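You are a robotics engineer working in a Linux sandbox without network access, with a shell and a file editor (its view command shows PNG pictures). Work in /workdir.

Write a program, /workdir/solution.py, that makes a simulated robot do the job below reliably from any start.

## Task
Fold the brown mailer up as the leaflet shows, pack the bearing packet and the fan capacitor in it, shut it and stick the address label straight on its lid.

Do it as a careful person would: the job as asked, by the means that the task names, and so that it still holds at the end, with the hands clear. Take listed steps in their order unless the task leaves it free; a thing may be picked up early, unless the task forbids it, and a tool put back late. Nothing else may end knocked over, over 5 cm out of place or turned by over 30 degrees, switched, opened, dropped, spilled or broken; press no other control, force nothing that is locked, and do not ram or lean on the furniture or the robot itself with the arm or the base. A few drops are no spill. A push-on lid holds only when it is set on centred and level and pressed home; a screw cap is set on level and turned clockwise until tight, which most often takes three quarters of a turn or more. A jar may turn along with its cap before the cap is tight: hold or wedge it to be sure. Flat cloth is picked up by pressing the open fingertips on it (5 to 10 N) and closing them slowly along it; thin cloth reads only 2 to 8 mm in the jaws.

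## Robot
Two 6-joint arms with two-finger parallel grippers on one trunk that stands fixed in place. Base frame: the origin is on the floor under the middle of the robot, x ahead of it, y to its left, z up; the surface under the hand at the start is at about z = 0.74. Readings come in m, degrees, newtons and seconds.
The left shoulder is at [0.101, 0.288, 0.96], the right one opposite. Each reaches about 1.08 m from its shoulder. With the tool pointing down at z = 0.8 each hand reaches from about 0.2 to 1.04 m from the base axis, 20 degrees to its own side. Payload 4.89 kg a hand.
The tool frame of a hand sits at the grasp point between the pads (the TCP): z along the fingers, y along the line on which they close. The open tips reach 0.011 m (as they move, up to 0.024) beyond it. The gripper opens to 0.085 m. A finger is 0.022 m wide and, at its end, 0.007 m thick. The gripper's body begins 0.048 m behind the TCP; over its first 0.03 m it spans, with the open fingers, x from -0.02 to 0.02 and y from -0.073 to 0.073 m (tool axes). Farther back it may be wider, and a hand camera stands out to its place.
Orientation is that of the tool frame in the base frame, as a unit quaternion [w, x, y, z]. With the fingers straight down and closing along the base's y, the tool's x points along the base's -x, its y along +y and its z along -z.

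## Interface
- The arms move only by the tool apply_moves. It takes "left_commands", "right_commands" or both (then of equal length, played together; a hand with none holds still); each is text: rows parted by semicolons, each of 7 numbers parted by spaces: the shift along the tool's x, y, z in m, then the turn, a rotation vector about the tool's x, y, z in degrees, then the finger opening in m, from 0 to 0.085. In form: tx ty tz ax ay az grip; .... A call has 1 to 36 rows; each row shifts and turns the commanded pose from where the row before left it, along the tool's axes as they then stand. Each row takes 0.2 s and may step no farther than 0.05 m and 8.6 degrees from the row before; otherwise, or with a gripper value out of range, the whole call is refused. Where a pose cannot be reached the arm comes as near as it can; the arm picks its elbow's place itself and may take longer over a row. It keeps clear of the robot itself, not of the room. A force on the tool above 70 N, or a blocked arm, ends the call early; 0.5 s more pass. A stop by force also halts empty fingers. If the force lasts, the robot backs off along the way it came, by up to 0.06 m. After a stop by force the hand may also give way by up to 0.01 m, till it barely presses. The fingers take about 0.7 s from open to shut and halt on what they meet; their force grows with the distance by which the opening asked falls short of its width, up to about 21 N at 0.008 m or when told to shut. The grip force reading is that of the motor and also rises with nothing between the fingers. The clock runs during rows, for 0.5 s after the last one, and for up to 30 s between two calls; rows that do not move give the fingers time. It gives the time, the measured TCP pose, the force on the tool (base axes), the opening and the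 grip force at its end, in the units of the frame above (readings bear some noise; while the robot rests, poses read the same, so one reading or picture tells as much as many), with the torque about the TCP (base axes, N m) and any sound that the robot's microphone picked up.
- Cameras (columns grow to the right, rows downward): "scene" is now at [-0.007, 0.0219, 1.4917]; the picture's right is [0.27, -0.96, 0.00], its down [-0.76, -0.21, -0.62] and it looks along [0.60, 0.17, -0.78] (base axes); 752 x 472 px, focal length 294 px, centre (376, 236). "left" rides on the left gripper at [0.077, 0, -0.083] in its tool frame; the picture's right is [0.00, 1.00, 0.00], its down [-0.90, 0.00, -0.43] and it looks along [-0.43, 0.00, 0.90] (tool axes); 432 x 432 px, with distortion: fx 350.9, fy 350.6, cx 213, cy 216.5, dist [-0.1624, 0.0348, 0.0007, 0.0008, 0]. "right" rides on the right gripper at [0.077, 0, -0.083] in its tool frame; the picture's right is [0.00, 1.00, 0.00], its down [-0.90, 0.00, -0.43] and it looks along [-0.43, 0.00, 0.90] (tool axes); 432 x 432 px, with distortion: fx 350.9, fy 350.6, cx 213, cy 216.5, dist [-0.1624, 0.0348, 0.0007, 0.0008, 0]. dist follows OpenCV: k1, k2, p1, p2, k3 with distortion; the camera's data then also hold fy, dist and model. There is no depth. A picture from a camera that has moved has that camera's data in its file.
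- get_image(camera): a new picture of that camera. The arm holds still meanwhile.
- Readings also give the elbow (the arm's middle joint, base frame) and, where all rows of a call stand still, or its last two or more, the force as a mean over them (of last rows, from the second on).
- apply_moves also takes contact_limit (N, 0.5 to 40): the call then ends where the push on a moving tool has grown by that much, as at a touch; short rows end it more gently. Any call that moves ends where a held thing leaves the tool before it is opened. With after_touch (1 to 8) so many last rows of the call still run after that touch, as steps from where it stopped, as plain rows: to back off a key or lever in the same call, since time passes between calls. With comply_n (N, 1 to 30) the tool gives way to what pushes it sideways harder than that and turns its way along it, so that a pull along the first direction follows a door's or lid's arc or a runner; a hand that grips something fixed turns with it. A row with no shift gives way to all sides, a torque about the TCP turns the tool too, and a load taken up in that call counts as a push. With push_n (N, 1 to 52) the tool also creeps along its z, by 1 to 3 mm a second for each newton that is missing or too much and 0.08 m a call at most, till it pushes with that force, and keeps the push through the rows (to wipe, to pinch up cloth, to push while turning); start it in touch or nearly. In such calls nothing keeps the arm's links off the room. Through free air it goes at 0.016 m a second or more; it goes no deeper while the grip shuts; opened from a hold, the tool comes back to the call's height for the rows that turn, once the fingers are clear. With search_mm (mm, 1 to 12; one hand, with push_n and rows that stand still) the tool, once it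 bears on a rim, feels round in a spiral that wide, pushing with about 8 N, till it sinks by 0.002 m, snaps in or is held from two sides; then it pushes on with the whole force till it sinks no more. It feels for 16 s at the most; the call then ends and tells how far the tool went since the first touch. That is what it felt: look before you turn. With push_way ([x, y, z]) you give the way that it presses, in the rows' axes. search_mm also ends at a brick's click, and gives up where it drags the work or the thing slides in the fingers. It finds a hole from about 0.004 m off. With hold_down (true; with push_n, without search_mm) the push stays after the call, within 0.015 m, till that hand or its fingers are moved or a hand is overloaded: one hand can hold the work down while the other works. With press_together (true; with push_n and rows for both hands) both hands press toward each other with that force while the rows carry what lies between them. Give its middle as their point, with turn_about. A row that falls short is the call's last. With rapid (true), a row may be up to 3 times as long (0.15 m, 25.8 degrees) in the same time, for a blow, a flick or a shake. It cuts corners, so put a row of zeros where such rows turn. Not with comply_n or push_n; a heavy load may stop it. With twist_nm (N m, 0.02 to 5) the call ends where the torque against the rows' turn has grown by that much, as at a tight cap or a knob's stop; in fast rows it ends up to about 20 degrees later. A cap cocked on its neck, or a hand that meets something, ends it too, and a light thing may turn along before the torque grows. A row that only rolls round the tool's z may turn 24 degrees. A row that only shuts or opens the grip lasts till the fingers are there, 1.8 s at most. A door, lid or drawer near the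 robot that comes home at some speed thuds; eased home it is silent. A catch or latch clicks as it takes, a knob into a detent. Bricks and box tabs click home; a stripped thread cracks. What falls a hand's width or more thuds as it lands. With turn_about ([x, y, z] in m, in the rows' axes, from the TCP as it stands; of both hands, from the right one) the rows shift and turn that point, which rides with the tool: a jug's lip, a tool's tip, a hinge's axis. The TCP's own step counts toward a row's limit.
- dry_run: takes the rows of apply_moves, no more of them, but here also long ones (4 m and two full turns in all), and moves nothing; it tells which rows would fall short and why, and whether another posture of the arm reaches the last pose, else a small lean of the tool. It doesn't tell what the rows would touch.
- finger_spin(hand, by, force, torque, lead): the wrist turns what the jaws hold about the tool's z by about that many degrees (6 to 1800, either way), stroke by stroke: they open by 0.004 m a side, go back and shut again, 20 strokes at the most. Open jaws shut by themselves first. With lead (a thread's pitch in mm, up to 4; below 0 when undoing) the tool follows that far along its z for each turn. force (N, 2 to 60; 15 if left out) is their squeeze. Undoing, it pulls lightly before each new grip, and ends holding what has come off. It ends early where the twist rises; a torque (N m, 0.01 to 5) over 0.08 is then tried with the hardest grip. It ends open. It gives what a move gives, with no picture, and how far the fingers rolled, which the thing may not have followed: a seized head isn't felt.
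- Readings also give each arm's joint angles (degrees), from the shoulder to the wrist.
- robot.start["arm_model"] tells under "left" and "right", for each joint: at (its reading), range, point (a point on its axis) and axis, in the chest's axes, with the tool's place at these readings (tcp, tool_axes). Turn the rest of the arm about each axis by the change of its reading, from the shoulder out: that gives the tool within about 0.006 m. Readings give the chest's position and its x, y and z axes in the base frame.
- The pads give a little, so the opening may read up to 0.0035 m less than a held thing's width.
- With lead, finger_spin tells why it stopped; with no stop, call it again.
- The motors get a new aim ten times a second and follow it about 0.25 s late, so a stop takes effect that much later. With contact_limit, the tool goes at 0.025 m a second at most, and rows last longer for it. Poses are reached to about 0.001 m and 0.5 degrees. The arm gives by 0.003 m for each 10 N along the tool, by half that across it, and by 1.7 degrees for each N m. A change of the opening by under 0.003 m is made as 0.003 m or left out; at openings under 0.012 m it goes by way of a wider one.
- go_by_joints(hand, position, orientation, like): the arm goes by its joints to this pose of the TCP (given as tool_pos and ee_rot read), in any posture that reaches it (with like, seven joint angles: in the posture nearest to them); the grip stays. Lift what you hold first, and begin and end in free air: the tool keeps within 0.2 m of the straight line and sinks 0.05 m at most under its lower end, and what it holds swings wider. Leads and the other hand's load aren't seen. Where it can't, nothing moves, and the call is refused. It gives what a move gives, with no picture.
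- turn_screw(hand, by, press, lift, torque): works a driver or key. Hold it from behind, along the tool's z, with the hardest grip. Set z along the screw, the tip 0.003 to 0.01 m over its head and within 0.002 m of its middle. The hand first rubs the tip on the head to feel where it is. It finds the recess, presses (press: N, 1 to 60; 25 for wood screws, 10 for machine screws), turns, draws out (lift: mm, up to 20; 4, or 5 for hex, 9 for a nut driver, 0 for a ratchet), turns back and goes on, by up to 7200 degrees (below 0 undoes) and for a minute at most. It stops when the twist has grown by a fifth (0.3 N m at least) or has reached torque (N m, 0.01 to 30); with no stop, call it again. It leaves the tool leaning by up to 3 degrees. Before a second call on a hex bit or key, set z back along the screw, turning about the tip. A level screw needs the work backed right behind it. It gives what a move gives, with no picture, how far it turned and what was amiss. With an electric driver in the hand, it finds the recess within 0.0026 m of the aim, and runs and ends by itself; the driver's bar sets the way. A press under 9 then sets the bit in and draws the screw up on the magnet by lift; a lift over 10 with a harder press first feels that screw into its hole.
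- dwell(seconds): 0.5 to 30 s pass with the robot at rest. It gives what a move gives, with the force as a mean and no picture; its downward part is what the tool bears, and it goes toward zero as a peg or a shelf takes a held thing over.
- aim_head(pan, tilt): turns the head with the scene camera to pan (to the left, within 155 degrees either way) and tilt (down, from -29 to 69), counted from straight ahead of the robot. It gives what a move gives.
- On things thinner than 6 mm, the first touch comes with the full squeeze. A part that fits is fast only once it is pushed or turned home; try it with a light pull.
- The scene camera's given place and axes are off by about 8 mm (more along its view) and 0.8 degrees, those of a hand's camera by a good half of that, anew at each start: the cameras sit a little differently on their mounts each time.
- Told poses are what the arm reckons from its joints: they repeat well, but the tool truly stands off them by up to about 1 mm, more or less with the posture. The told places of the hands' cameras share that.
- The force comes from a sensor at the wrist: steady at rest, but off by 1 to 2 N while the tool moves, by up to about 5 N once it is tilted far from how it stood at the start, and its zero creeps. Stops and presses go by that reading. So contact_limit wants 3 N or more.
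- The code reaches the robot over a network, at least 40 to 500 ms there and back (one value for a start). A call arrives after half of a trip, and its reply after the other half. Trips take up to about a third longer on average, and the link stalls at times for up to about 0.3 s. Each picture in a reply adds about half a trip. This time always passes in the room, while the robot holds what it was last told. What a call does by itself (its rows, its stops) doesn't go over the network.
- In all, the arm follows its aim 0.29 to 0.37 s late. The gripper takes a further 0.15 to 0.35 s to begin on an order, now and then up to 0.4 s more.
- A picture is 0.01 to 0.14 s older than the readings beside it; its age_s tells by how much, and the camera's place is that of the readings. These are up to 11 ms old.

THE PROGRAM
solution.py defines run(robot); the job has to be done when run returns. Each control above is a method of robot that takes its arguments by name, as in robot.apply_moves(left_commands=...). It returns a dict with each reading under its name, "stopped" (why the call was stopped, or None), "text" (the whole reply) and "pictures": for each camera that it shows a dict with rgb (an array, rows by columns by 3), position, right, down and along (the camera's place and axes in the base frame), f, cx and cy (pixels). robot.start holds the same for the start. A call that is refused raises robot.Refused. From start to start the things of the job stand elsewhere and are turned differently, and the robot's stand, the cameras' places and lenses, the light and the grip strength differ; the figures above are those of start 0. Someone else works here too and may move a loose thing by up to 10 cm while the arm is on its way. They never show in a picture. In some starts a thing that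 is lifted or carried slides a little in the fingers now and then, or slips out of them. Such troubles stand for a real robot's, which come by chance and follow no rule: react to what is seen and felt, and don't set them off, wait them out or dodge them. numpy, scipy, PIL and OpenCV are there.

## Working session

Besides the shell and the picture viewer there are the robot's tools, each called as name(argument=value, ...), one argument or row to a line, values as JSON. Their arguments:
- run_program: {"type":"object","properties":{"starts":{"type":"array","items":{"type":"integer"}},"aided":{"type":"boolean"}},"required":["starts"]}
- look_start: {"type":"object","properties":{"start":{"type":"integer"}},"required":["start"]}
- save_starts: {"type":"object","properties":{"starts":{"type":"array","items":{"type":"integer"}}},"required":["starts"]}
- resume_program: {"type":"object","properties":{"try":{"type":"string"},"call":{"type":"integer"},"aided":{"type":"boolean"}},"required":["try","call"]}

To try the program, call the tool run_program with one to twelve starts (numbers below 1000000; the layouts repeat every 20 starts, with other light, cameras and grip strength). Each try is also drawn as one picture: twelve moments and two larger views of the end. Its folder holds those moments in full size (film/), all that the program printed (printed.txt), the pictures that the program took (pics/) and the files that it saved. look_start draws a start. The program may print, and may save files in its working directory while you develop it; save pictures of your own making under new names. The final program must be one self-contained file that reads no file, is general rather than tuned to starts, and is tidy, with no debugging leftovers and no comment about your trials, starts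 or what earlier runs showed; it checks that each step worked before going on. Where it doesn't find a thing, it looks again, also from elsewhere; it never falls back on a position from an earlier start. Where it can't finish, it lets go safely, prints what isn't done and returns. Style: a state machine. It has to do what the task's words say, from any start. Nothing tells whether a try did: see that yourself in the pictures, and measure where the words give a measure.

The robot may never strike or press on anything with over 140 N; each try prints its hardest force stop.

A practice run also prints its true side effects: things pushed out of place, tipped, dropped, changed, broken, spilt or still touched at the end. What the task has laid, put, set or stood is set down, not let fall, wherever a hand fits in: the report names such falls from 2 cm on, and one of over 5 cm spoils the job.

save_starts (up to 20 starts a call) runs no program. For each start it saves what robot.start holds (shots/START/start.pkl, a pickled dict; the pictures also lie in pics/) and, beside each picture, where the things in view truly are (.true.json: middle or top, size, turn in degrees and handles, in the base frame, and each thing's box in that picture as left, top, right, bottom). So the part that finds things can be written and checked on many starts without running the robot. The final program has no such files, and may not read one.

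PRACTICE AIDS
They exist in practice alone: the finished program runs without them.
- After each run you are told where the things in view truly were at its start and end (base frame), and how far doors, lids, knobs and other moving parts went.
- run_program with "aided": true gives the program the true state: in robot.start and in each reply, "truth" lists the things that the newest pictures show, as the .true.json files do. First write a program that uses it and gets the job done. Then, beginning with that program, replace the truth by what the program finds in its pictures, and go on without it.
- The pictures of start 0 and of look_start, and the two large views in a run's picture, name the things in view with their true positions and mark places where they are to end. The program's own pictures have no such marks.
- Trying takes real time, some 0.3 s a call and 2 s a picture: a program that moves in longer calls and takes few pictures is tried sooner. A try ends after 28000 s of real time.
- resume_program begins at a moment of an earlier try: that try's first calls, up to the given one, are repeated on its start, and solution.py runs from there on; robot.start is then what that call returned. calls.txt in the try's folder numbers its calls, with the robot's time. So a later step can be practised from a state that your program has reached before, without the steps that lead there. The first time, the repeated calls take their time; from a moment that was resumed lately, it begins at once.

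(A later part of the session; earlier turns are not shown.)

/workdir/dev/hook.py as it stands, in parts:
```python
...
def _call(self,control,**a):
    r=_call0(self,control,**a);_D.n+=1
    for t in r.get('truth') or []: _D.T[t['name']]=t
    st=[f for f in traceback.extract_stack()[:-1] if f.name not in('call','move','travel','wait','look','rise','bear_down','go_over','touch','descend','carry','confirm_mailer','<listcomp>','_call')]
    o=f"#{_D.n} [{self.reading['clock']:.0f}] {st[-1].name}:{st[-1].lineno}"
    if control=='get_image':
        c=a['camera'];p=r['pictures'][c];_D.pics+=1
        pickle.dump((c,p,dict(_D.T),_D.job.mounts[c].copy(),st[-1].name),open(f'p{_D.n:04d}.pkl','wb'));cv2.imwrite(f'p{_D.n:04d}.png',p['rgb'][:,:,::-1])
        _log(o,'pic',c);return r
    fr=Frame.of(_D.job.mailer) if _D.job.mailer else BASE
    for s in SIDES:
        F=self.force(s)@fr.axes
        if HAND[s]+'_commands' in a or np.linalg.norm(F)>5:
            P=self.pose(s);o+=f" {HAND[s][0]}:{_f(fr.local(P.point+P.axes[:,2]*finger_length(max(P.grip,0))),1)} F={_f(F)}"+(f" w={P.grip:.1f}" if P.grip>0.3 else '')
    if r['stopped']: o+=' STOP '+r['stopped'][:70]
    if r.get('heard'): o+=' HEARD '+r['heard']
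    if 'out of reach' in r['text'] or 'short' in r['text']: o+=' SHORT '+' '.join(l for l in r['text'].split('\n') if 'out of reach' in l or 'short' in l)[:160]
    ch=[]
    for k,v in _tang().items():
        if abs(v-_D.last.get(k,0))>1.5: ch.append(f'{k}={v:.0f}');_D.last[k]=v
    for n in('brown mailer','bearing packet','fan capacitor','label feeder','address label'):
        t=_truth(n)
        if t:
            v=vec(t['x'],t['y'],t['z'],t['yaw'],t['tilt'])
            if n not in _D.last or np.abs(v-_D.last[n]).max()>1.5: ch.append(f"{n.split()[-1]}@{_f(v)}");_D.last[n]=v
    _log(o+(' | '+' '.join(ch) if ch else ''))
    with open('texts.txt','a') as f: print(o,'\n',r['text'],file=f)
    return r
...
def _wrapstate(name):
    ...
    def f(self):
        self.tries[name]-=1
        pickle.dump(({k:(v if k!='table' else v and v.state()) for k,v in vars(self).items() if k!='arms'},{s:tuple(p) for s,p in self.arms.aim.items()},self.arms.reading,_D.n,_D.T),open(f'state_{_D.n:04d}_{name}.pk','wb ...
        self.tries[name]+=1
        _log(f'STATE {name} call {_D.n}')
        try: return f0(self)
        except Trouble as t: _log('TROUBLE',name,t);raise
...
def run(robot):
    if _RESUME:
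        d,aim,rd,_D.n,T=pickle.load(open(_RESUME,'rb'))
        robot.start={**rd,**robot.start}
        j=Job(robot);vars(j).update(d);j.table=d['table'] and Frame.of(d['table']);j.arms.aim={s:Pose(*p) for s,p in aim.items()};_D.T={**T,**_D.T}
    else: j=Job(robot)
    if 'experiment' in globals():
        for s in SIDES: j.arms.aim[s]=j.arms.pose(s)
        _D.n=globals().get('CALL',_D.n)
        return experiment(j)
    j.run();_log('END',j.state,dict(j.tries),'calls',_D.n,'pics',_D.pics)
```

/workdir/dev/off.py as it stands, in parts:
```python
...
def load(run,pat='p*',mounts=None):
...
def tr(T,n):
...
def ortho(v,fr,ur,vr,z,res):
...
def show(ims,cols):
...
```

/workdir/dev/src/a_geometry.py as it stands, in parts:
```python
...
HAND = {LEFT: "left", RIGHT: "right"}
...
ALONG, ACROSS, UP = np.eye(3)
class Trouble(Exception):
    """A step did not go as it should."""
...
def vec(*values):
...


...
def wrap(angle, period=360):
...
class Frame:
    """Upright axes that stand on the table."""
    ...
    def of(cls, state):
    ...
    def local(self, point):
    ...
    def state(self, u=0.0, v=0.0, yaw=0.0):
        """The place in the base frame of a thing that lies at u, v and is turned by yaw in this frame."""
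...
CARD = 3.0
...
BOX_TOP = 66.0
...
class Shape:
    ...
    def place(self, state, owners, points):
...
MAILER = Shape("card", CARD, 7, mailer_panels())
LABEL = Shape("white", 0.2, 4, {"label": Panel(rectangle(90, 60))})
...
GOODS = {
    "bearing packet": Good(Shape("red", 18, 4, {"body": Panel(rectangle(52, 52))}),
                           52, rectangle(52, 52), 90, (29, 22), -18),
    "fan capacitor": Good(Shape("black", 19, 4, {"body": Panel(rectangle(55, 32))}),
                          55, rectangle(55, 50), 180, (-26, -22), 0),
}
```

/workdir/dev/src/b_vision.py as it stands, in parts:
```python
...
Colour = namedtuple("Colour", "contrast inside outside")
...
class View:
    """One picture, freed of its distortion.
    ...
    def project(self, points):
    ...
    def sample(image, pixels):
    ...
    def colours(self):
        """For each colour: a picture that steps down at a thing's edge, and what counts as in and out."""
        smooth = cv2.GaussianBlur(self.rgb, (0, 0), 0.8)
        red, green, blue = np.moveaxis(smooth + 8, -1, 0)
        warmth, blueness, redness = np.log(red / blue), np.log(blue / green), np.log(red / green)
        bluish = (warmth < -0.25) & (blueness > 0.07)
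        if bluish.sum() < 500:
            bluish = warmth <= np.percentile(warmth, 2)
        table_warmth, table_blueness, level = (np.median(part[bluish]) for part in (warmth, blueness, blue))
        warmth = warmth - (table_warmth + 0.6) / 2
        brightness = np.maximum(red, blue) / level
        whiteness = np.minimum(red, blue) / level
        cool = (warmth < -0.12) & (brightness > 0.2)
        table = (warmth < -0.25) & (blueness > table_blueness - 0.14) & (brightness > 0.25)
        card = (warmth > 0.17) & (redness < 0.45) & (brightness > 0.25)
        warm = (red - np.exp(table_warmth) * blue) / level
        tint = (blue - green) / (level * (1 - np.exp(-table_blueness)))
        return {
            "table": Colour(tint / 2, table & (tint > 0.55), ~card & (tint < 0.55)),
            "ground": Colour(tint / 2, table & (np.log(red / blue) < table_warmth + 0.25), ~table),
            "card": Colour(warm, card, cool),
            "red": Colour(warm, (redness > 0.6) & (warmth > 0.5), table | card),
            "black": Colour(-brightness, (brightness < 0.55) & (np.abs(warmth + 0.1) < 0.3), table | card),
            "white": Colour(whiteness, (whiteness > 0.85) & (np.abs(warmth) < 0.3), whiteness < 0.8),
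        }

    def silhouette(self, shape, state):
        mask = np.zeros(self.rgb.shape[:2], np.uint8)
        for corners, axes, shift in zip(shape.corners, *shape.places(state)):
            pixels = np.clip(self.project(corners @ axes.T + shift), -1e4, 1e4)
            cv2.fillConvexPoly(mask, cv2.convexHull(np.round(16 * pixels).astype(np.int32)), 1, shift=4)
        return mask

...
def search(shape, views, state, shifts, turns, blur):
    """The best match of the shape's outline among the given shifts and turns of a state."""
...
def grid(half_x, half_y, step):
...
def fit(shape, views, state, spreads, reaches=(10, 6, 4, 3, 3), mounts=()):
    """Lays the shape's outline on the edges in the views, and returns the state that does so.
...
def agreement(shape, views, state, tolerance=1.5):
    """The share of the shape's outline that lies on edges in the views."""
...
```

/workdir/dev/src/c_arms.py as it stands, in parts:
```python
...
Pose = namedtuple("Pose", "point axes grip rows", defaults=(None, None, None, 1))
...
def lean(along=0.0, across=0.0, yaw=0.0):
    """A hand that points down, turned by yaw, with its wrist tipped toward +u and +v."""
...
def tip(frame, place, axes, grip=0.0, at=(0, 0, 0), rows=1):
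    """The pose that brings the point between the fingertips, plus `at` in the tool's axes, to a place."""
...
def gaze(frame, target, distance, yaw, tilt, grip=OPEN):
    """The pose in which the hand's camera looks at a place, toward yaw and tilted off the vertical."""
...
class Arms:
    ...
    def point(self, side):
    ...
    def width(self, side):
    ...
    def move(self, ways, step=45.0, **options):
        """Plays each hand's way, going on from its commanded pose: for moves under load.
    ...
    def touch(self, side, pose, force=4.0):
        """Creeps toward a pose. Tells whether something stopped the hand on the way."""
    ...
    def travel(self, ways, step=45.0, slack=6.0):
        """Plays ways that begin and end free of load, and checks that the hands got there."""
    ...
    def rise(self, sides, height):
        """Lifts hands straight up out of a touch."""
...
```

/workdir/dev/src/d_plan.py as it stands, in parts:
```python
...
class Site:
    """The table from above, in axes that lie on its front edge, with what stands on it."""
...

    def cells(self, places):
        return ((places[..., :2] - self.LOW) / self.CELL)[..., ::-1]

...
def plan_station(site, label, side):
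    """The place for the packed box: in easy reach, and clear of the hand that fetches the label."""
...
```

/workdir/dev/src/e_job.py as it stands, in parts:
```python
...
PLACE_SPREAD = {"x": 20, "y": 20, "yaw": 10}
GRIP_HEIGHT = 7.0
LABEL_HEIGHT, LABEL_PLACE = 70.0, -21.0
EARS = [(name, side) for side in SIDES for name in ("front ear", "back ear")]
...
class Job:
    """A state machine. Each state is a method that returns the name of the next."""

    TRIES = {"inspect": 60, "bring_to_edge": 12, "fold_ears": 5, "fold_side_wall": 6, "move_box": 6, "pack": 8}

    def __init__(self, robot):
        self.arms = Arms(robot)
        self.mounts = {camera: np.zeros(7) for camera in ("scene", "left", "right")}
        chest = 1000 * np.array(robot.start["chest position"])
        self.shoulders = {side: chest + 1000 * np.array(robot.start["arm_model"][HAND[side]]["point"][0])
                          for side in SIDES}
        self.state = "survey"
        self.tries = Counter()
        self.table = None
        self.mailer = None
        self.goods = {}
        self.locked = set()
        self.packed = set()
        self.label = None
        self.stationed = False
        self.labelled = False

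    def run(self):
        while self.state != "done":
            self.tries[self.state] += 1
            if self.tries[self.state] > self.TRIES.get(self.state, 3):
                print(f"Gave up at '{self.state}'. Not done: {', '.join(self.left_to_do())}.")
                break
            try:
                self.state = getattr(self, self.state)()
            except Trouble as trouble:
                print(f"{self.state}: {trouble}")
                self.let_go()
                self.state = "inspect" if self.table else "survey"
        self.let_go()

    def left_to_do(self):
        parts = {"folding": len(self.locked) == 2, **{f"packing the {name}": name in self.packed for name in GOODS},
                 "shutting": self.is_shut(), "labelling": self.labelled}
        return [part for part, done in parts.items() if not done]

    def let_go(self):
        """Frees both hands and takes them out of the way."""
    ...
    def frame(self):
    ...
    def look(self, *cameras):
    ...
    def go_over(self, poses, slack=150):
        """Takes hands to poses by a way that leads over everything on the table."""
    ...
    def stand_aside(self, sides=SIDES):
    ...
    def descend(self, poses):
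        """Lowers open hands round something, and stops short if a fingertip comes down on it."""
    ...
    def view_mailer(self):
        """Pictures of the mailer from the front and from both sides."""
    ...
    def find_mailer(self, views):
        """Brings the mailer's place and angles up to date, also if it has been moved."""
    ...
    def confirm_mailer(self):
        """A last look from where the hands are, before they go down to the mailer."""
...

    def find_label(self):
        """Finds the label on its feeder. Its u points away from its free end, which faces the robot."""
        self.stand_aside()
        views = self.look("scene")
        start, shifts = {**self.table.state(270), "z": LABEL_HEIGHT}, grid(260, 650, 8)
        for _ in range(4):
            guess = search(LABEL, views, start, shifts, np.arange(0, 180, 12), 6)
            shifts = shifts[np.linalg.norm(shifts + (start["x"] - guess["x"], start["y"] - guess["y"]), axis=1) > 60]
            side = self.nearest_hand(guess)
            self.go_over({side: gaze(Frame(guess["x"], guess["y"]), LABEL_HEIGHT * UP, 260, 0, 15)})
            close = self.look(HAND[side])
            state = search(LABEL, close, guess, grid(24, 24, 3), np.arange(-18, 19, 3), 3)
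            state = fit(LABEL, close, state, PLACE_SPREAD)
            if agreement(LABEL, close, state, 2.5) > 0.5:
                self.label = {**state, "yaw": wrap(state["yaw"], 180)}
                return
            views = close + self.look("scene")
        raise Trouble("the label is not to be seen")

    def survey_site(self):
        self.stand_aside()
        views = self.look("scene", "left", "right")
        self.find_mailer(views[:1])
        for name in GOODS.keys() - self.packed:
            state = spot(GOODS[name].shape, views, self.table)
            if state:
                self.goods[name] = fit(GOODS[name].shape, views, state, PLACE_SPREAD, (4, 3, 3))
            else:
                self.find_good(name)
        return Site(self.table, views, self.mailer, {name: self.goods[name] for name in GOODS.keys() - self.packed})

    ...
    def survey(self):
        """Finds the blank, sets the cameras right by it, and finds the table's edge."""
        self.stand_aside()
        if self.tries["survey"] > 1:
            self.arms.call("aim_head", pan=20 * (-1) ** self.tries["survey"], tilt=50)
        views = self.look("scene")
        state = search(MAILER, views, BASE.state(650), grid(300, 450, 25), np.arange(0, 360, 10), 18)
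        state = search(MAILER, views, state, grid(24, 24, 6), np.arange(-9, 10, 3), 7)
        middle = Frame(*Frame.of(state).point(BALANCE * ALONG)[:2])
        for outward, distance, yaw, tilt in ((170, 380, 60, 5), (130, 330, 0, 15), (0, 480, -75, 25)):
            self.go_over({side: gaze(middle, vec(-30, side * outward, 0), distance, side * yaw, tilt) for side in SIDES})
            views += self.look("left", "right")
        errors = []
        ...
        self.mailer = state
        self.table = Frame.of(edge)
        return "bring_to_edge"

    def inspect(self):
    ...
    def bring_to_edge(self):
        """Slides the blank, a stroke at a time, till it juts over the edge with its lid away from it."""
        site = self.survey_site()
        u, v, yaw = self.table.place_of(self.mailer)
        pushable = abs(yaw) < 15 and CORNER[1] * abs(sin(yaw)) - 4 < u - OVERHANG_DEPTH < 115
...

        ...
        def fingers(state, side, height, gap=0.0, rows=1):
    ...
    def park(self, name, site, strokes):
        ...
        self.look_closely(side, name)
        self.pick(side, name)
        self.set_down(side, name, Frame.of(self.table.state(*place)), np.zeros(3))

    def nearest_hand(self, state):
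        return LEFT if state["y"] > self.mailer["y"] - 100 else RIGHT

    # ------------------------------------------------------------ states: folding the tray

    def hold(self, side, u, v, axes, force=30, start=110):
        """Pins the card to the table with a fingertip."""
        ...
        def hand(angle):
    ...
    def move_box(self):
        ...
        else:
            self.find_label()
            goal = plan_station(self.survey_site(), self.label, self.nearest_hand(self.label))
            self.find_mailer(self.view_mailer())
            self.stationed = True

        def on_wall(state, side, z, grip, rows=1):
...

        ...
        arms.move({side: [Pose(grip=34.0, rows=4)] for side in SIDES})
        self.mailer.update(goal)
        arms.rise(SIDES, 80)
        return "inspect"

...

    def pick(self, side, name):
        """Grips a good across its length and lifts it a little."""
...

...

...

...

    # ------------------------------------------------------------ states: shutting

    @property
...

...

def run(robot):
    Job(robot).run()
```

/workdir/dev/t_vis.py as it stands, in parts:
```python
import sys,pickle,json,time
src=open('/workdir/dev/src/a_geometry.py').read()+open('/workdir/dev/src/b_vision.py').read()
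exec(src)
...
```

View /workdir/dev/v.png

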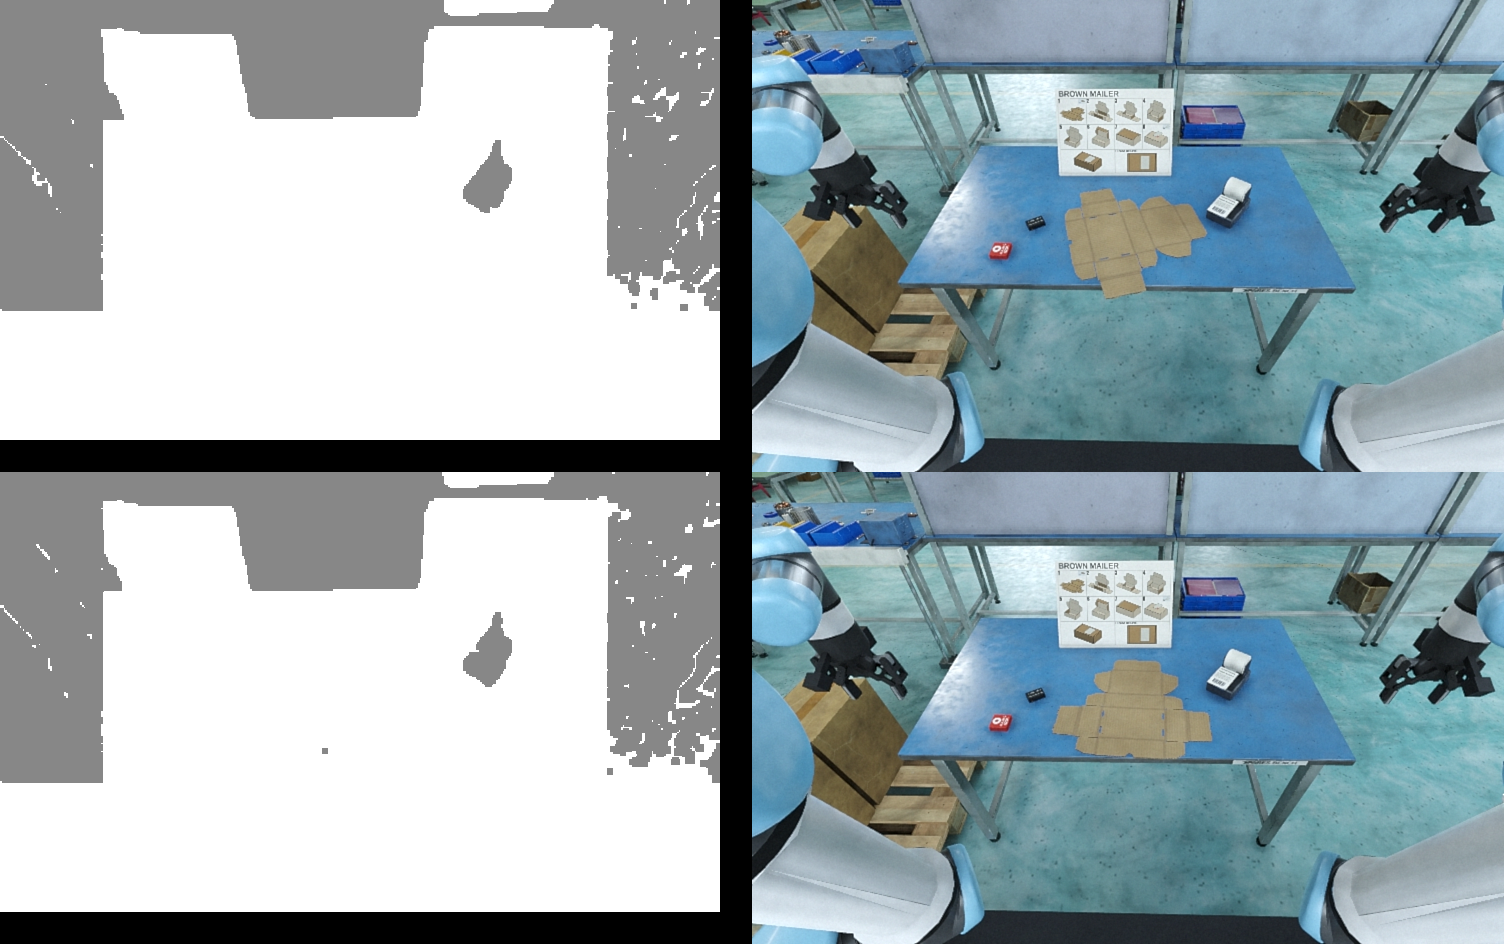

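```bash
cd /workdir; grep -n -B9 -m1 "TROUBLE move_box" runs/042_start4/log.txt | cut -c1-260; grep SEEN runs/042_start4/log.txt | grep -v "agree=0.00" | tail -8 | cut -c1-200
```

```text
514-#569 [1183] view_mailer:850 pic right
515-   SEEN agree=0.57 depth=-2.0 y=-170 yaw=7.6 err 0.1,-0.3,0.6 eLF=84/90 eLB=85/90 wL=0/8 Rt=84/81 Ri=95/98 eRF=81/90 eRB=81/90
516-STATE move_box call 569
517-#570 [1190] stand_aside:839 l:19.1,693.4,290.0 F=-1,-2,0 w=85.0 r:-117.9,-336.7,287.9 F=-1,1,1 w=85.0
518-#571 [1190] find_label:900 pic scene
519-#572 [1195] find_label:906 r:299.1,-204.3,262.9 F=-1,-0,1 w=85.0 SHORT right hand out of reach, approached as far as the arm can: row 11 (row 11: joint 3 at its end (1 is at the shoulder); short by 0.017 m and 1.0 degrees)
520-#573 [1195] find_label:907 pic right
521-#574 [1195] find_label:913 pic scene
522-#575 [1201] find_label:906 l:317.2,238.5,273.7 F=-2,-0,0 w=85.0 SHORT left hand out of reach, approached as far as the arm can: row 13 (row 13: joint 3 at its end (1 is at the shoulder); short by 0.033 m and 1.0 degrees)
523:TROUBLE move_box the left hand did not reach its place
   SEEN pick fan capacitor 782.5,326.7,-59.1 
   SEEN look_closely fan capacitor 614.3,-10.7,90.4 err 2.3,-0.7,0.4
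   SEEN agree=0.57 depth=-2.0 y=-170 yaw=7.6 err 0.1,-0.3,0.6 eLF=84/90 eLB=85/90 wL=0/8 Rt=84/81 Ri=95/98 eRF=81/90 eRB=81/90
   SEEN agree=0.66 depth=-1.0 y=-169 yaw=7.9 err 1.1,0.6,0.9 F=87/89 B=94/91 lid=-2/1 eLF=86/90 wL=0/8 Rt=84/81 Ri=95/98 eRF=84/90 eRB=79/90
   SEEN agree=0.66 depth=-0.2 y=-169 yaw=7.9 err 1.9,0.6,0.9 F=86/89 B=95/91 lid=-3/1 eLF=86/90 wL=0/8 Rt=84/81 Ri=95/98 eRF=86/90 eRB=77/90
   SEEN agree=0.67 depth=-0.2 y=-169 yaw=7.8 err 1.8,0.6,0.8 F=86/89 B=95/91 lid=-3/1 eLF=86/90 wL=0/8 Rt=84/81 Ri=95/98 eRF=86/90 eRB=76/90
   SEEN agree=0.67 depth=-0.2 y=-169 yaw=7.8 err 1.9,0.8,0.8 F=86/89 B=95/91 lid=-2/1 eLF=86/90 wL=0/8 Rt=84/81 Ri=95/98 eRF=85/90 eRB=76/90
   SEEN agree=0.65 depth=-0.4 y=-170 yaw=7.8 err 1.7,0.4,0.8 F=86/89 B=95/91 lid=-2/1 eLF=86/90 wL=0/8 Rt=84/81 Ri=95/98 eRF=86/90 eRB=76/90
```

```bash
cd /workdir; cat > /tmp/a.py <<'E'
exec(open('/workdir/dev/off.py').read())
ims=[]
for d in sorted(glob.glob('/workdir/runs/037_*'))+['/workdir/runs/040_start4']:
    V=load(d.split('/')[-1]+'')
    v=V[0];T={}
    for w in V: T.update(w.T)
    t=tr(T,'address label');t['yaw']+=90
    ims.append(ortho(v,Frame.of(t),(-120,150),(-100,100),70,1.0))
V=load('042',pat='p057[0-9]')
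for v in V:
    if v.name=='right': ims.append(cv2.resize(v.rgb.clip(0,255).astype(np.uint8)[::-1,::-1,::-1],(200,200)))
show(ims,6)
E
python3 /tmp/a.py
```

```text
Traceback (most recent call last):
  File "/tmp/a.py", line 5, in <module>
    v=V[0];T={}
      ~^^^
IndexError: list index out of range
```

View /workdir/dev/v.png

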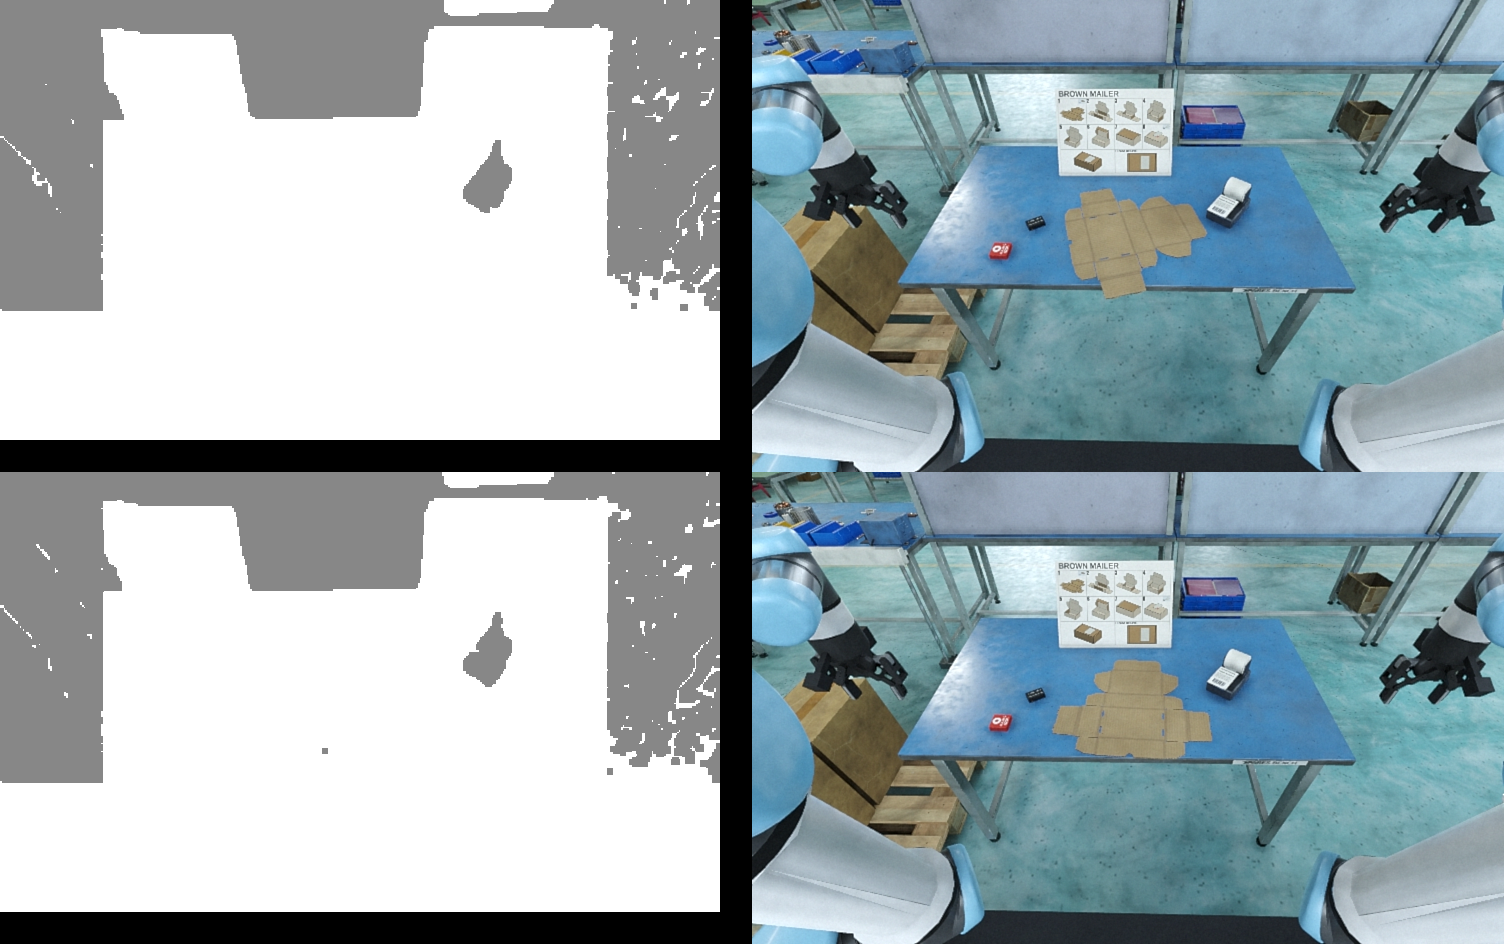

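```bash
cd /workdir; sed -i '1a import os\nif os.path.exists("/workdir/dev/v.png"): os.remove("/workdir/dev/v.png")' dev/off.py; ls runs/037_start1 | head -30 | tr '\n' ' '; ls shots/0 shots/0/pics; cat > /tmp/lab.py <<'E'
exec(open('/workdir/dev/off.py').read())
import json
def shot(k):
    st=pickle.load(open(f'/workdir/shots/{k}/start.pkl','rb'));T={}
    for f in glob.glob(f'/workdir/shots/{k}/**/*.true.json',recursive=True):
        d=json.load(open(f));d=d if isinstance(d,list) else d.get('things',d)
        for t in d: T[t['name']]=t
    return View(st['pictures']['scene'],np.zeros(7)),T
E
cat > /tmp/a.py <<'E'
exec(open('/tmp/lab.py').read())
ims=[]
for k in range(20):
    v,T=shot(k)
    t=tr(T,'address label');t['yaw']+=90
    ims.append(ortho(v,Frame.of(t),(-120,170),(-110,110),70,1.5))
show(ims,10)
E
python3 /tmp/a.py
```

```text
calls.txt film film.png log.txt pics printed.txt solution.py texts.txt shots/0:
pics
start.pkl

shots/0/pics:
000_left.json
000_left.png
000_left.true.json
000_right.json
000_right.png
000_right.true.json
000_scene.json
000_scene.png
000_scene.true.json
```

View /workdir/dev/v.png

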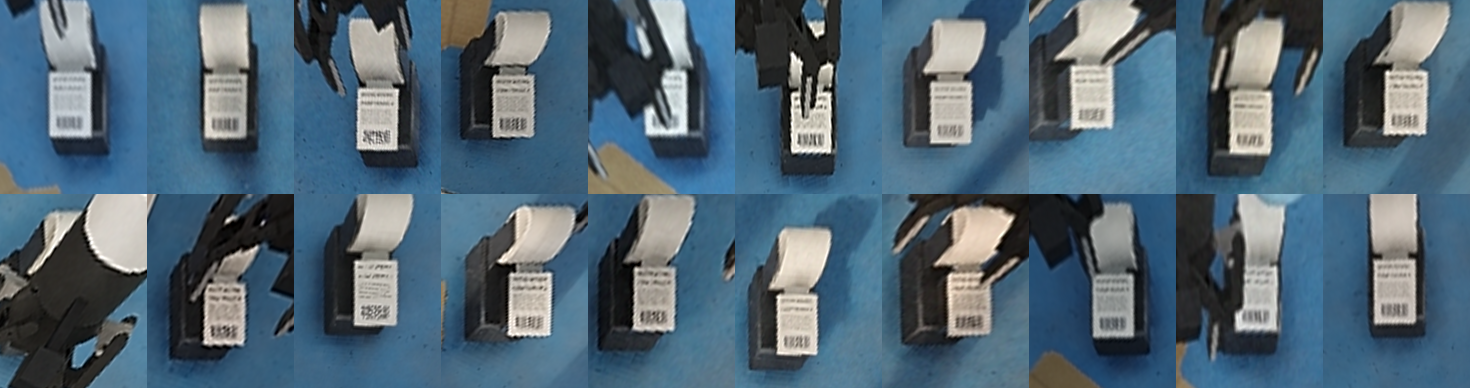

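```bash
cd /workdir; python3 - <<'E'
p='dev/src/b_vision.py';s=open(p).read()
s=s.replace('''Colour(whiteness, (whiteness > 0.85) & (np.abs(warmth) < 0.3), whiteness < 0.8)''','''Colour(whiteness, (whiteness > 0.72) & (np.abs(warmth) < 0.3), whiteness < 0.72)''')
s=s.replace('''    def silhouette(self''','''    def share(self, colour, points, radius):
        """How much of the level square round each point shows the colour."""
        around = np.pad(grid(radius, radius, radius / 4), ((0, 0), (0, 1)))
        return self.sample(self.colours[colour].inside, self.project(points[:, None] + around)).mean(axis=1)

    def silhouette(self''')
open(p,'w').write(s)
E
cat > /tmp/a.py <<'E'
exec(open('/tmp/lab.py').read())
EDGE=[400,450,350,450,550,500,350,550,500,550,550,450,400,500,450,500,550,400,450,450]
L=[shot(k) for k in range(20)]+[(v,{**v.T}) for v in load('042',pat='p0571')+load('040',pat='p0013')]
for k,(v,T) in enumerate(L):
    t=tr(T,'address label');t['yaw']+=90
    table=Frame(EDGE[k if k<20 else 4],0)
    start, shifts = {**table.state(270), "z": 70}, grid(260, 650, 8)
    pts=np.pad(shifts,((0,0),(0,1)))+table.point((270,0,70))
    dark=v.share('black',pts,60)
    i=np.linalg.norm(pts[:,:2]-(t['x'],t['y']),axis=1).argmin()
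    g=search(LABEL,[v],start,shifts[dark>0.08],np.arange(0,180,12),6)
    print(k,f'dark {dark[i]:.2f} n={(dark>.08).sum()}',vec(g['x']-t['x'],g['y']-t['y'],wrap(g['yaw']-t['yaw'],180)))
E
python3 /tmp/a.py
```

```text
0 dark 0.11 n=1330 [9. 1. 3.]
1 dark 0.16 n=1351 [  3. -11.  -2.]
2 dark 0.14 n=1691 [-17.  -4.   0.]
3 dark 0.15 n=2003 [10.  4.  3.]
4 dark 0.28 n=1726 [ 10. -13.   1.]
5 dark 0.22 n=1877 [-18.  -1.  -5.]
6 dark 0.11 n=851 [-6.  4.  4.]
7 dark 0.03 n=2207 [130.  68. -89.]
8 dark 0.13 n=2620 [-19.  -1.  -3.]
9 dark 0.31 n=3771 [ 17. -15.   2.]
10 dark 0.86 n=2301 [-34. 884. -26.]
11 dark 0.27 n=1874 [-11. -11.   2.]
12 dark 0.24 n=928 [ 17. -12.   4.]
13 dark 0.30 n=2778 [ 13. -17.  -6.]
14 dark 0.16 n=2174 [11. 14.  5.]
15 dark 0.09 n=1692 [-30.  15.   3.]
16 dark 0.30 n=4519 [ 10. -18.   1.]
17 dark 0.11 n=1703 [ -6. -18.  -5.]
18 dark 0.32 n=2036 [  7. -16.  -2.]
19 dark 0.13 n=1409 [22. -4. -1.]
20 dark 0.03 n=211 [ 74. 835.  37.]
21 dark 0.12 n=331 [2. 3. 1.]
```

```bash
cd /workdir; cat > /tmp/a.py <<'E'
exec(open('/tmp/lab.py').read())
EDGE=[400,450,350,450,550,500,350,550,500,550,550,450,400,500,450,500,550,400,450,450]
L=[shot(k) for k in range(20)]+[(v,{**v.T}) for v in load('042',pat='p0571')+load('042',pat='p0278')+load('040',pat='p0013')]
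ims=[]
for k,(v,T) in enumerate(L):
    t=tr(T,'address label');t['yaw']+=90
    table=Frame(EDGE[k if k<20 else 4],0)
    start, shifts = {**table.state(270), "z": 70}, grid(260, 650, 8)
    pts=np.pad(shifts,((0,0),(0,1)))+table.point((270,0,70))
    i=np.linalg.norm(pts[:,:2]-(t['x'],t['y']),axis=1).argmin()
    w=v.share('white',pts,120);o=[]
    c=v.colours['white']
    for var in range(3):
        if var==1: v.colours['white']=c._replace(outside=c.outside&~v.colours['card'].inside&(c.contrast<0.55))
        if var==2: v.colours['white']=c
        g=search(LABEL,[v],start,shifts[w<0.3] if var==2 else shifts,np.arange(0,180,12),6)
        o.append(vec(g['x']-t['x'],g['y']-t['y'],wrap(g['yaw']-t['yaw'],180)).round())
    print(k,f'white {w[i]:.2f}',*o)
    if k in(7,20): ims.append(v.rgb.clip(0,255).astype(np.uint8)[:,:,::-1])
show(ims,2)
E
python3 /tmp/a.py
```

```text
0 white 0.15 [9. 1. 3.] [9. 1. 3.] [9. 1. 3.]
1 white 0.18 [  3. -11.  -2.] [  3. -11.  -2.] [  3. -11.  -2.]
2 white 0.22 [-17.  -4.   0.] [-17.  -4.   0.] [-17.  -4.   0.]
3 white 0.16 [10.  4.  3.] [10.  4.  3.] [10.  4.  3.]
4 white 0.10 [ 10. -13.   1.] [  2. -13.   1.] [ 10. -13.   1.]
5 white 0.11 [-18.  -1.  -5.] [-18.  -1.  -5.] [-18.  -1.  -5.]
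6 white 0.16 [-6.  4.  4.] [290. 396.  -8.] [-6.  4.  4.]
7 white 0.18 [ 66. 324. -29.] [130.  68. -89.] [ 66. 324. -29.]
8 white 0.22 [-19.  -1.  -3.] [-19.  -1.  -3.] [-19.  -1.  -3.]
9 white 0.16 [ 17. -15.   2.] [ 9. -7.  2.] [ 17. -15.   2.]
10 white 0.11 [110. 628.  -2.] [-26. 884. -26.] [ -42. -380.  -50.]
11 white 0.10 [-11. -11.   2.] [-11. -11.   2.] [-11. -11.   2.]
12 white 0.15 [297. 332.  -8.] [ 17. -12.  -8.] [ 17. -12.   4.]
13 white 0.18 [205. 279. -30.] [ 13. -17.  -6.] [205. 279. -30.]
14 white 0.17 [11. 14.  5.] [ 3. 14. -7.] [11. 14.  5.]
15 white 0.18 [-30.  15.   3.] [-30.  15.   3.] [-30.  15.   3.]
16 white 0.19 [ 10. -18.   1.] [106.  22.  13.] [ 10. -18.   1.]
17 white 0.16 [ -6. -18.  -5.] [ -6. -18.  -5.] [ -6. -18.  -5.]
18 white 0.14 [  7. -16.  -2.] [  7. -16.  -2.] [  7. -16.  -2.]
19 white 0.14 [22. -4. -1.] [22. -4. -1.] [22. -4. -1.]
20 white 0.15 [ 90. -61.   1.] [ 90. -61.   1.] [ 90. -61.   1.]
21 white 0.21 [2. 3. 1.] [2. 3. 1.] [2. 3. 1.]
22 white 0.18 [2. 3. 1.] [2. 3. 1.] [2. 3. 1.]
```

View /workdir/dev/v.png

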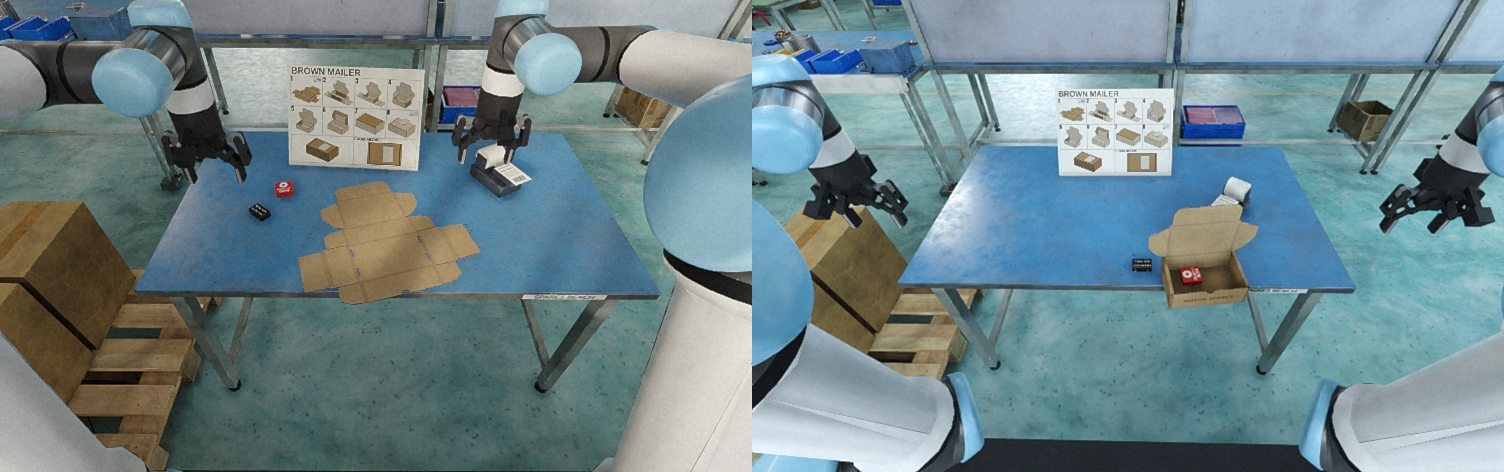

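```bash
cd /workdir; python3 - <<'E'
p='dev/src/b_vision.py';s=open(p).read()
i=s.index('    def share(self');j=s.index('    def silhouette(self')
s=s[:i]+s[j:]
s=s.replace('''            "white": Colour(whiteness, (whiteness > 0.72) & (np.abs(warmth) < 0.3), whiteness < 0.72),
''','''            "white": Colour(whiteness, white, ~white & (cool | (brightness < 0.5)) & ~card),
            "white on card": Colour(whiteness, white & ~card, card),
''')
s=s.replace('''        warm = (red''','''        white = (whiteness > 0.75) & (np.abs(warmth) < 0.3)
        warm = (red''')
open(p,'w').write(s)
E
cat > /tmp/a.py <<'E'
exec(open('/tmp/lab.py').read())
EDGE=[400,450,350,450,550,500,350,550,500,550,550,450,400,500,450,500,550,400,450,450]
L=[shot(k) for k in range(20)]+[(v,{**v.T}) for v in load('042',pat='p0278')+load('040',pat='p0013')]
for k,(v,T) in enumerate(L):
    t=tr(T,'address label');t['yaw']+=90
    table=Frame(EDGE[k if k<20 else 4],0)
    start, shifts = {**table.state(270), "z": 70}, grid(260, 650, 8);o=[]
    for blur in(6,9):
        g=search(LABEL,[v],start,shifts,np.arange(0,180,12),blur)
        o.append(vec(g['x']-t['x'],g['y']-t['y'],wrap(g['yaw']-t['yaw'],180)).round())
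    print(k,*o,end=' | ' if k%2==0 else '\n')
E
python3 /tmp/a.py
```

```text
0 [9. 1. 3.] [17.  1.  3.] | 1 [  3. -11.  -2.] [  3. -11.  -2.]
2 [-17.  -4.   0.] [-17.  -4.   0.] | 3 [10.  4.  3.] [10.  4.  3.]
4 [ 10. -13.   1.] [ 10. -13.   1.] | 5 [-18.  -1.  -5.] [-18.  -1.   7.]
6 [-6.  4.  4.] [2. 4. 4.] | 7 [-222.  916.  -29.] [-222.  916.  -29.]
8 [-19.  -1.  -3.] [-19.  -1.  -3.] | 9 [145.  -7.  86.] [17. -7.  2.]
10 [-34. 884. -26.] [-34. 884. -26.] | 11 [-11. -11.   2.] [-11. -11.   2.]
12 [ 17. -12.  -8.] [ 25. -12.   4.] | 13 [ 13. -17.  -6.] [ 13. -17.  -6.]
14 [ 3. 14. -7.] [11. 14. -7.] | 15 [-30.  15.   3.] [-30.  15.   3.]
16 [-86. 878. -11.] [-86. 878. -11.] | 17 [ -6. -18.  -5.] [ -6. -18.  -5.]
18 [  7. -16.  -2.] [  7. -16.  -2.] | 19 [174. 764.  23.] [22. -4. -1.]
20 [-6.  3.  1.] [2. 3. 1.] | 21 [-6.  3.  1.] [2. 3. 1.]
```

```bash
cd /workdir; python3 - <<'E'
p='dev/src/d_plan.py';s=open(p).read()
s=s.replace('''    def cells(self, places):''','''    def islands(self):
        """The places of the small things that stand by themselves, largest first."""
        _, _, stats, middles = cv2.connectedComponentsWithStats(self.standing)
        areas = stats[:, cv2.CC_STAT_AREA] * self.CELL ** 2
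        return [self.frame.state(*(self.LOW + self.CELL * middles[index, ::-1]))
                for index in np.argsort(-areas) if 50 ** 2 < areas[index] < 260 ** 2]

    def cells(self, places):''')
open(p,'w').write(s)

p='dev/src/e_job.py';s=open(p).read()
def between(a,b,new):
    global s
    i=s.index(a);j=s.index(b,i);s=s[:i]+new+s[j:]
between('    TRIES = {','    def __init__','''    MOST_STEPS, MOST_TROUBLES = 70, 5

''')
between('    def run(self):','    def left_to_do','''    def run(self):
        while self.state != "done":
            self.visits[self.state] += 1
            if self.visits.total() > self.MOST_STEPS or self.troubles[self.state] >= self.MOST_TROUBLES:
                print(f"Gave up at '{self.state}'. Not done: {', '.join(self.left_to_do())}.")
                break
            try:
                self.state = getattr(self, self.state)()
            except Trouble as trouble:
                print(f"{self.state}: {trouble}")
                self.troubles[self.state] += 1
                self.let_go()
                self.state = "inspect" if self.label else "survey"
        self.let_go()

''')
s=s.replace("        self.tries = Counter()\n","        self.visits, self.troubles = Counter(), Counter()\n")
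s=s.replace('self.tries["survey"]','self.visits["survey"]')
s=s.replace("        self.table = None\n","        self.table = None\n        self.site = None\n")
between('    def find_label(self):','    def survey_site(self):','''    def find_label(self):
        """Looks for the label where it was last seen, and else on all that stands on the table."""
        if self.label and self.look_for_label(self.label):
            return
        if not any(map(self.look_for_label, self.survey_site().islands())):
            raise Trouble("the label is not to be seen")

    def look_for_label(self, near):
        """Tells whether the label lies near a place. Its u points away from its free end, which faces the robot."""
        side = self.nearest_hand(near)
        self.go_over({side: gaze(Frame(near["x"], near["y"]), LABEL_HEIGHT * UP, 330, 0, 25)})
        views = self.look(HAND[side])
        state = search(LABEL, views, {**near, "z": LABEL_HEIGHT}, grid(120, 120, 5), np.arange(0, 180, 6), 4)
        state = fit(LABEL, views, state, PLACE_SPREAD)
        if agreement(LABEL, views, state, 2) < 0.5:
            return False
        self.label = {**state, "yaw": wrap(state["yaw"], 180)}
        return True

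''')
s=s.replace('''        self.table = Frame.of(edge)
''','''        self.table = Frame.of(edge)
        self.find_label()
''')
s=s.replace('''        site = self.survey_site()
        u, v, yaw''','''        site = self.site = self.survey_site()
        u, v, yaw''')
s=s.replace('''            self.find_label()
            goal = plan_station(self.survey_site(), self.label, self.nearest_hand(self.label))
            self.find_mailer(self.view_mailer())
            self.stationed = True
''','''            goal = plan_station(self.site, self.label, self.nearest_hand(self.label))
''')
s=s.replace('''        self.mailer.update(goal)
''','''        self.mailer.update(goal)
        self.stationed = len(self.packed) == len(GOODS)
''')
s=s.replace('''            self.stand_aside()
            self.find_mailer(self.look("scene"))
            self.find_mailer(self.view_mailer())
''','''            self.stand_aside()
            views = self.look("scene")
            self.mailer = search(MAILER, views, self.mailer, grid(300, 400, 16), np.arange(-60, 61, 10), 12)
            self.find_mailer(views)
            self.find_mailer(self.view_mailer())
''')
s=s.replace('''        self.pick(side, name)
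        self.set_down(side, name, self.frame, vec(*GOODS[name].berth, CARD))
        return "pack"
''','''        self.pick(side, name)
        try:
            self.stow(side, name)
        except Trouble:
            if self.holds(side, name):
                self.put_on_table(side, name, self.grip_frame(side, name))
            raise
        return "pack"
''')
s=s.replace('''        self.set_down(side, name, Frame.of(self.table.state(*place)), np.zeros(3))
''','''        self.put_on_table(side, name, Frame.of(self.table.state(*place)))
''')
between('    def pick(self, side, name):','    # ------------------------------------------------------------ states: shutting','''    def grip_frame(self, side, name):
        """Axes under a good whose v lies along its length, turned as suits the hand."""
        state = self.goods[name]
        return Frame(state["x"], state["y"], wrap(state["yaw"] + 90 + side * 20, GOODS[name].period) - side * 20)

    @staticmethod
    def gripping(name, frame, place, spare=None, rows=1):
        """The pose of a hand round a good that stands at a place, opened by `spare` more than its length."""
        good = GOODS[name]
        pose = tip(frame, place + GRIP_HEIGHT * UP, lean(good.lean), good.length, rows=rows)
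        return pose._replace(grip=None if spare is None else good.length + spare)

    def pick(self, side, name):
        """Grips a good across its length and lifts it a little."""
        arms, shape = self.arms, GOODS[name].shape

        def over(z, spare, rows=1):
            return self.gripping(name, self.grip_frame(side, name), z * UP, spare, rows)

        self.go_over({side: over(55, 24)}, slack=6)
        views = self.look(HAND[side])
        state = fit(shape, views, self.goods[name], PLACE_SPREAD, (20, 12, 8, 5))
        if agreement(shape, views, state, 3) < 0.3:
            raise Trouble(f"the {name} is not where it was")
        self.goods[name] = state
        arms.travel({side: [over(26, 24, 2)]})
        self.descend({side: over(0, 24)})
        arms.move({side: [over(0, 8, 2), over(0, -9, 5)]})
        self.carry(side, name, [over(15, None, 3)])

    def holds(self, side, name):
        return abs(self.arms.width(side) - GOODS[name].length) < 5

    def carry(self, side, name, way):
        """Takes a good along a way, and checks at each bend that it is still in the fingers."""
        for pose in way:
            if self.holds(side, name):
                self.arms.travel({side: [pose]}, step=25)
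        if not self.holds(side, name):
            raise Trouble(f"the {name} is not in the fingers")

    def carry_over(self, side, name, frame, place):
        """Carries a good to above a place, over the box's walls and round its upright lid."""
        goal = self.gripping(name, frame, vec(*place[:2], CARRY_HEIGHT), rows=2)
        start, end = (self.frame.local(point) for point in (self.arms.point(side), goal.point))
        bends = [start[:2]]
        if self.locked:
            outer, order = (start, 1) if abs(start[1]) + start[0] > abs(end[1]) + end[0] else (end, -1)
            flank = np.copysign(max(abs(outer[1]), 270), outer[1])
            round_lid = [(outer[0], flank), (-30, flank)] if outer[0] > -30 else []
            bends += (round_lid + [(-30, 0)])[::order]
        way = [Pose(self.frame.point((*bend, end[2])), goal.axes if index else None) for index, bend in enumerate(bends)]
        self.carry(side, name, way + [goal])

    def set_down(self, side, name, frame, place):
        """Lowers a good onto a place and lets it go once it touches."""
        arms = self.arms
        self.carry(side, name, [self.gripping(name, frame, place + 28 * UP, rows=5)])
        touched = arms.touch(side, self.gripping(name, frame, place - 4 * UP))
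        if touched and arms.point(side)[2] > self.gripping(name, frame, place).point[2] + 12:
            raise Trouble(f"the {name} came down on something")
        arms.move({side: [Pose(grip=GOODS[name].length + 9.0, rows=4)]})
        self.goods[name] = frame.state(*place[:2], 90)
        arms.rise([side], 110)

    def put_on_table(self, side, name, frame):
        self.carry_over(side, name, frame, np.zeros(3))
        self.set_down(side, name, frame, np.zeros(3))

    def stow(self, side, name):
        berth = vec(*GOODS[name].berth, CARD)
        self.carry_over(side, name, self.frame, berth)
        self.confirm_mailer()
        self.carry(side, name, [self.gripping(name, self.frame, vec(*berth[:2], BOX_TOP + 10))])
        self.set_down(side, name, self.frame, berth)

''')
s=s.replace("GRIP_HEIGHT = 7.0\n","GRIP_HEIGHT, CARRY_HEIGHT = 8.0, 110.0\n")
open(p,'w').write(s)
p='dev/hook.py';s=open(p).read()
s=s.replace("self.tries[name]","self.visits[name]").replace("dict(j.tries)","dict(j.visits),'troubles',dict(j.troubles)")
s=s.replace("'carry','confirm_mailer',","'carry','confirm_mailer',")
s=s.replace("{k:(v if k!='table' else v and v.state()) for k,v in vars(self).items() if k!='arms'}","{k:(v and v.state() if k=='table' else v and v.standing if k=='site' else v) for k,v in vars(self).items() if k!='arms'}")
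s=s.replace("j.arms.aim={s:Pose","""j.site=_site(j,d.get('site'));j.arms.aim={s:Pose""")
s=s.replace("def run(robot):","""def _site(j,standing):
    if standing is None: return None
    s=Site.__new__(Site);s.frame,s.goods,s.standing=j.table,{},standing;return s
def run(robot):""")
open(p,'w').write(s)
E
python3 --version; dev/mk; cat > dev/s <<'E'
#!/bin/bash
# s [run]: short summary of a run
/workdir/dev/l 'STATE|SEEN|TROUBLE|END|STOP|HEARD|SHORT' $1 | grep -v "held thing left" | grep -v "STATE inspect" | sed -E 's/ e[LR][FB]=[0-9-]+\/90//g; s/ wL=0\/[5-9]//; s/ F=-?[0-9]+,-?[0-9]+,-?[0-9]+//g' | cut -c1-${W:-150}
E
chmod +x dev/s
```

```text
Python 3.13.15
```

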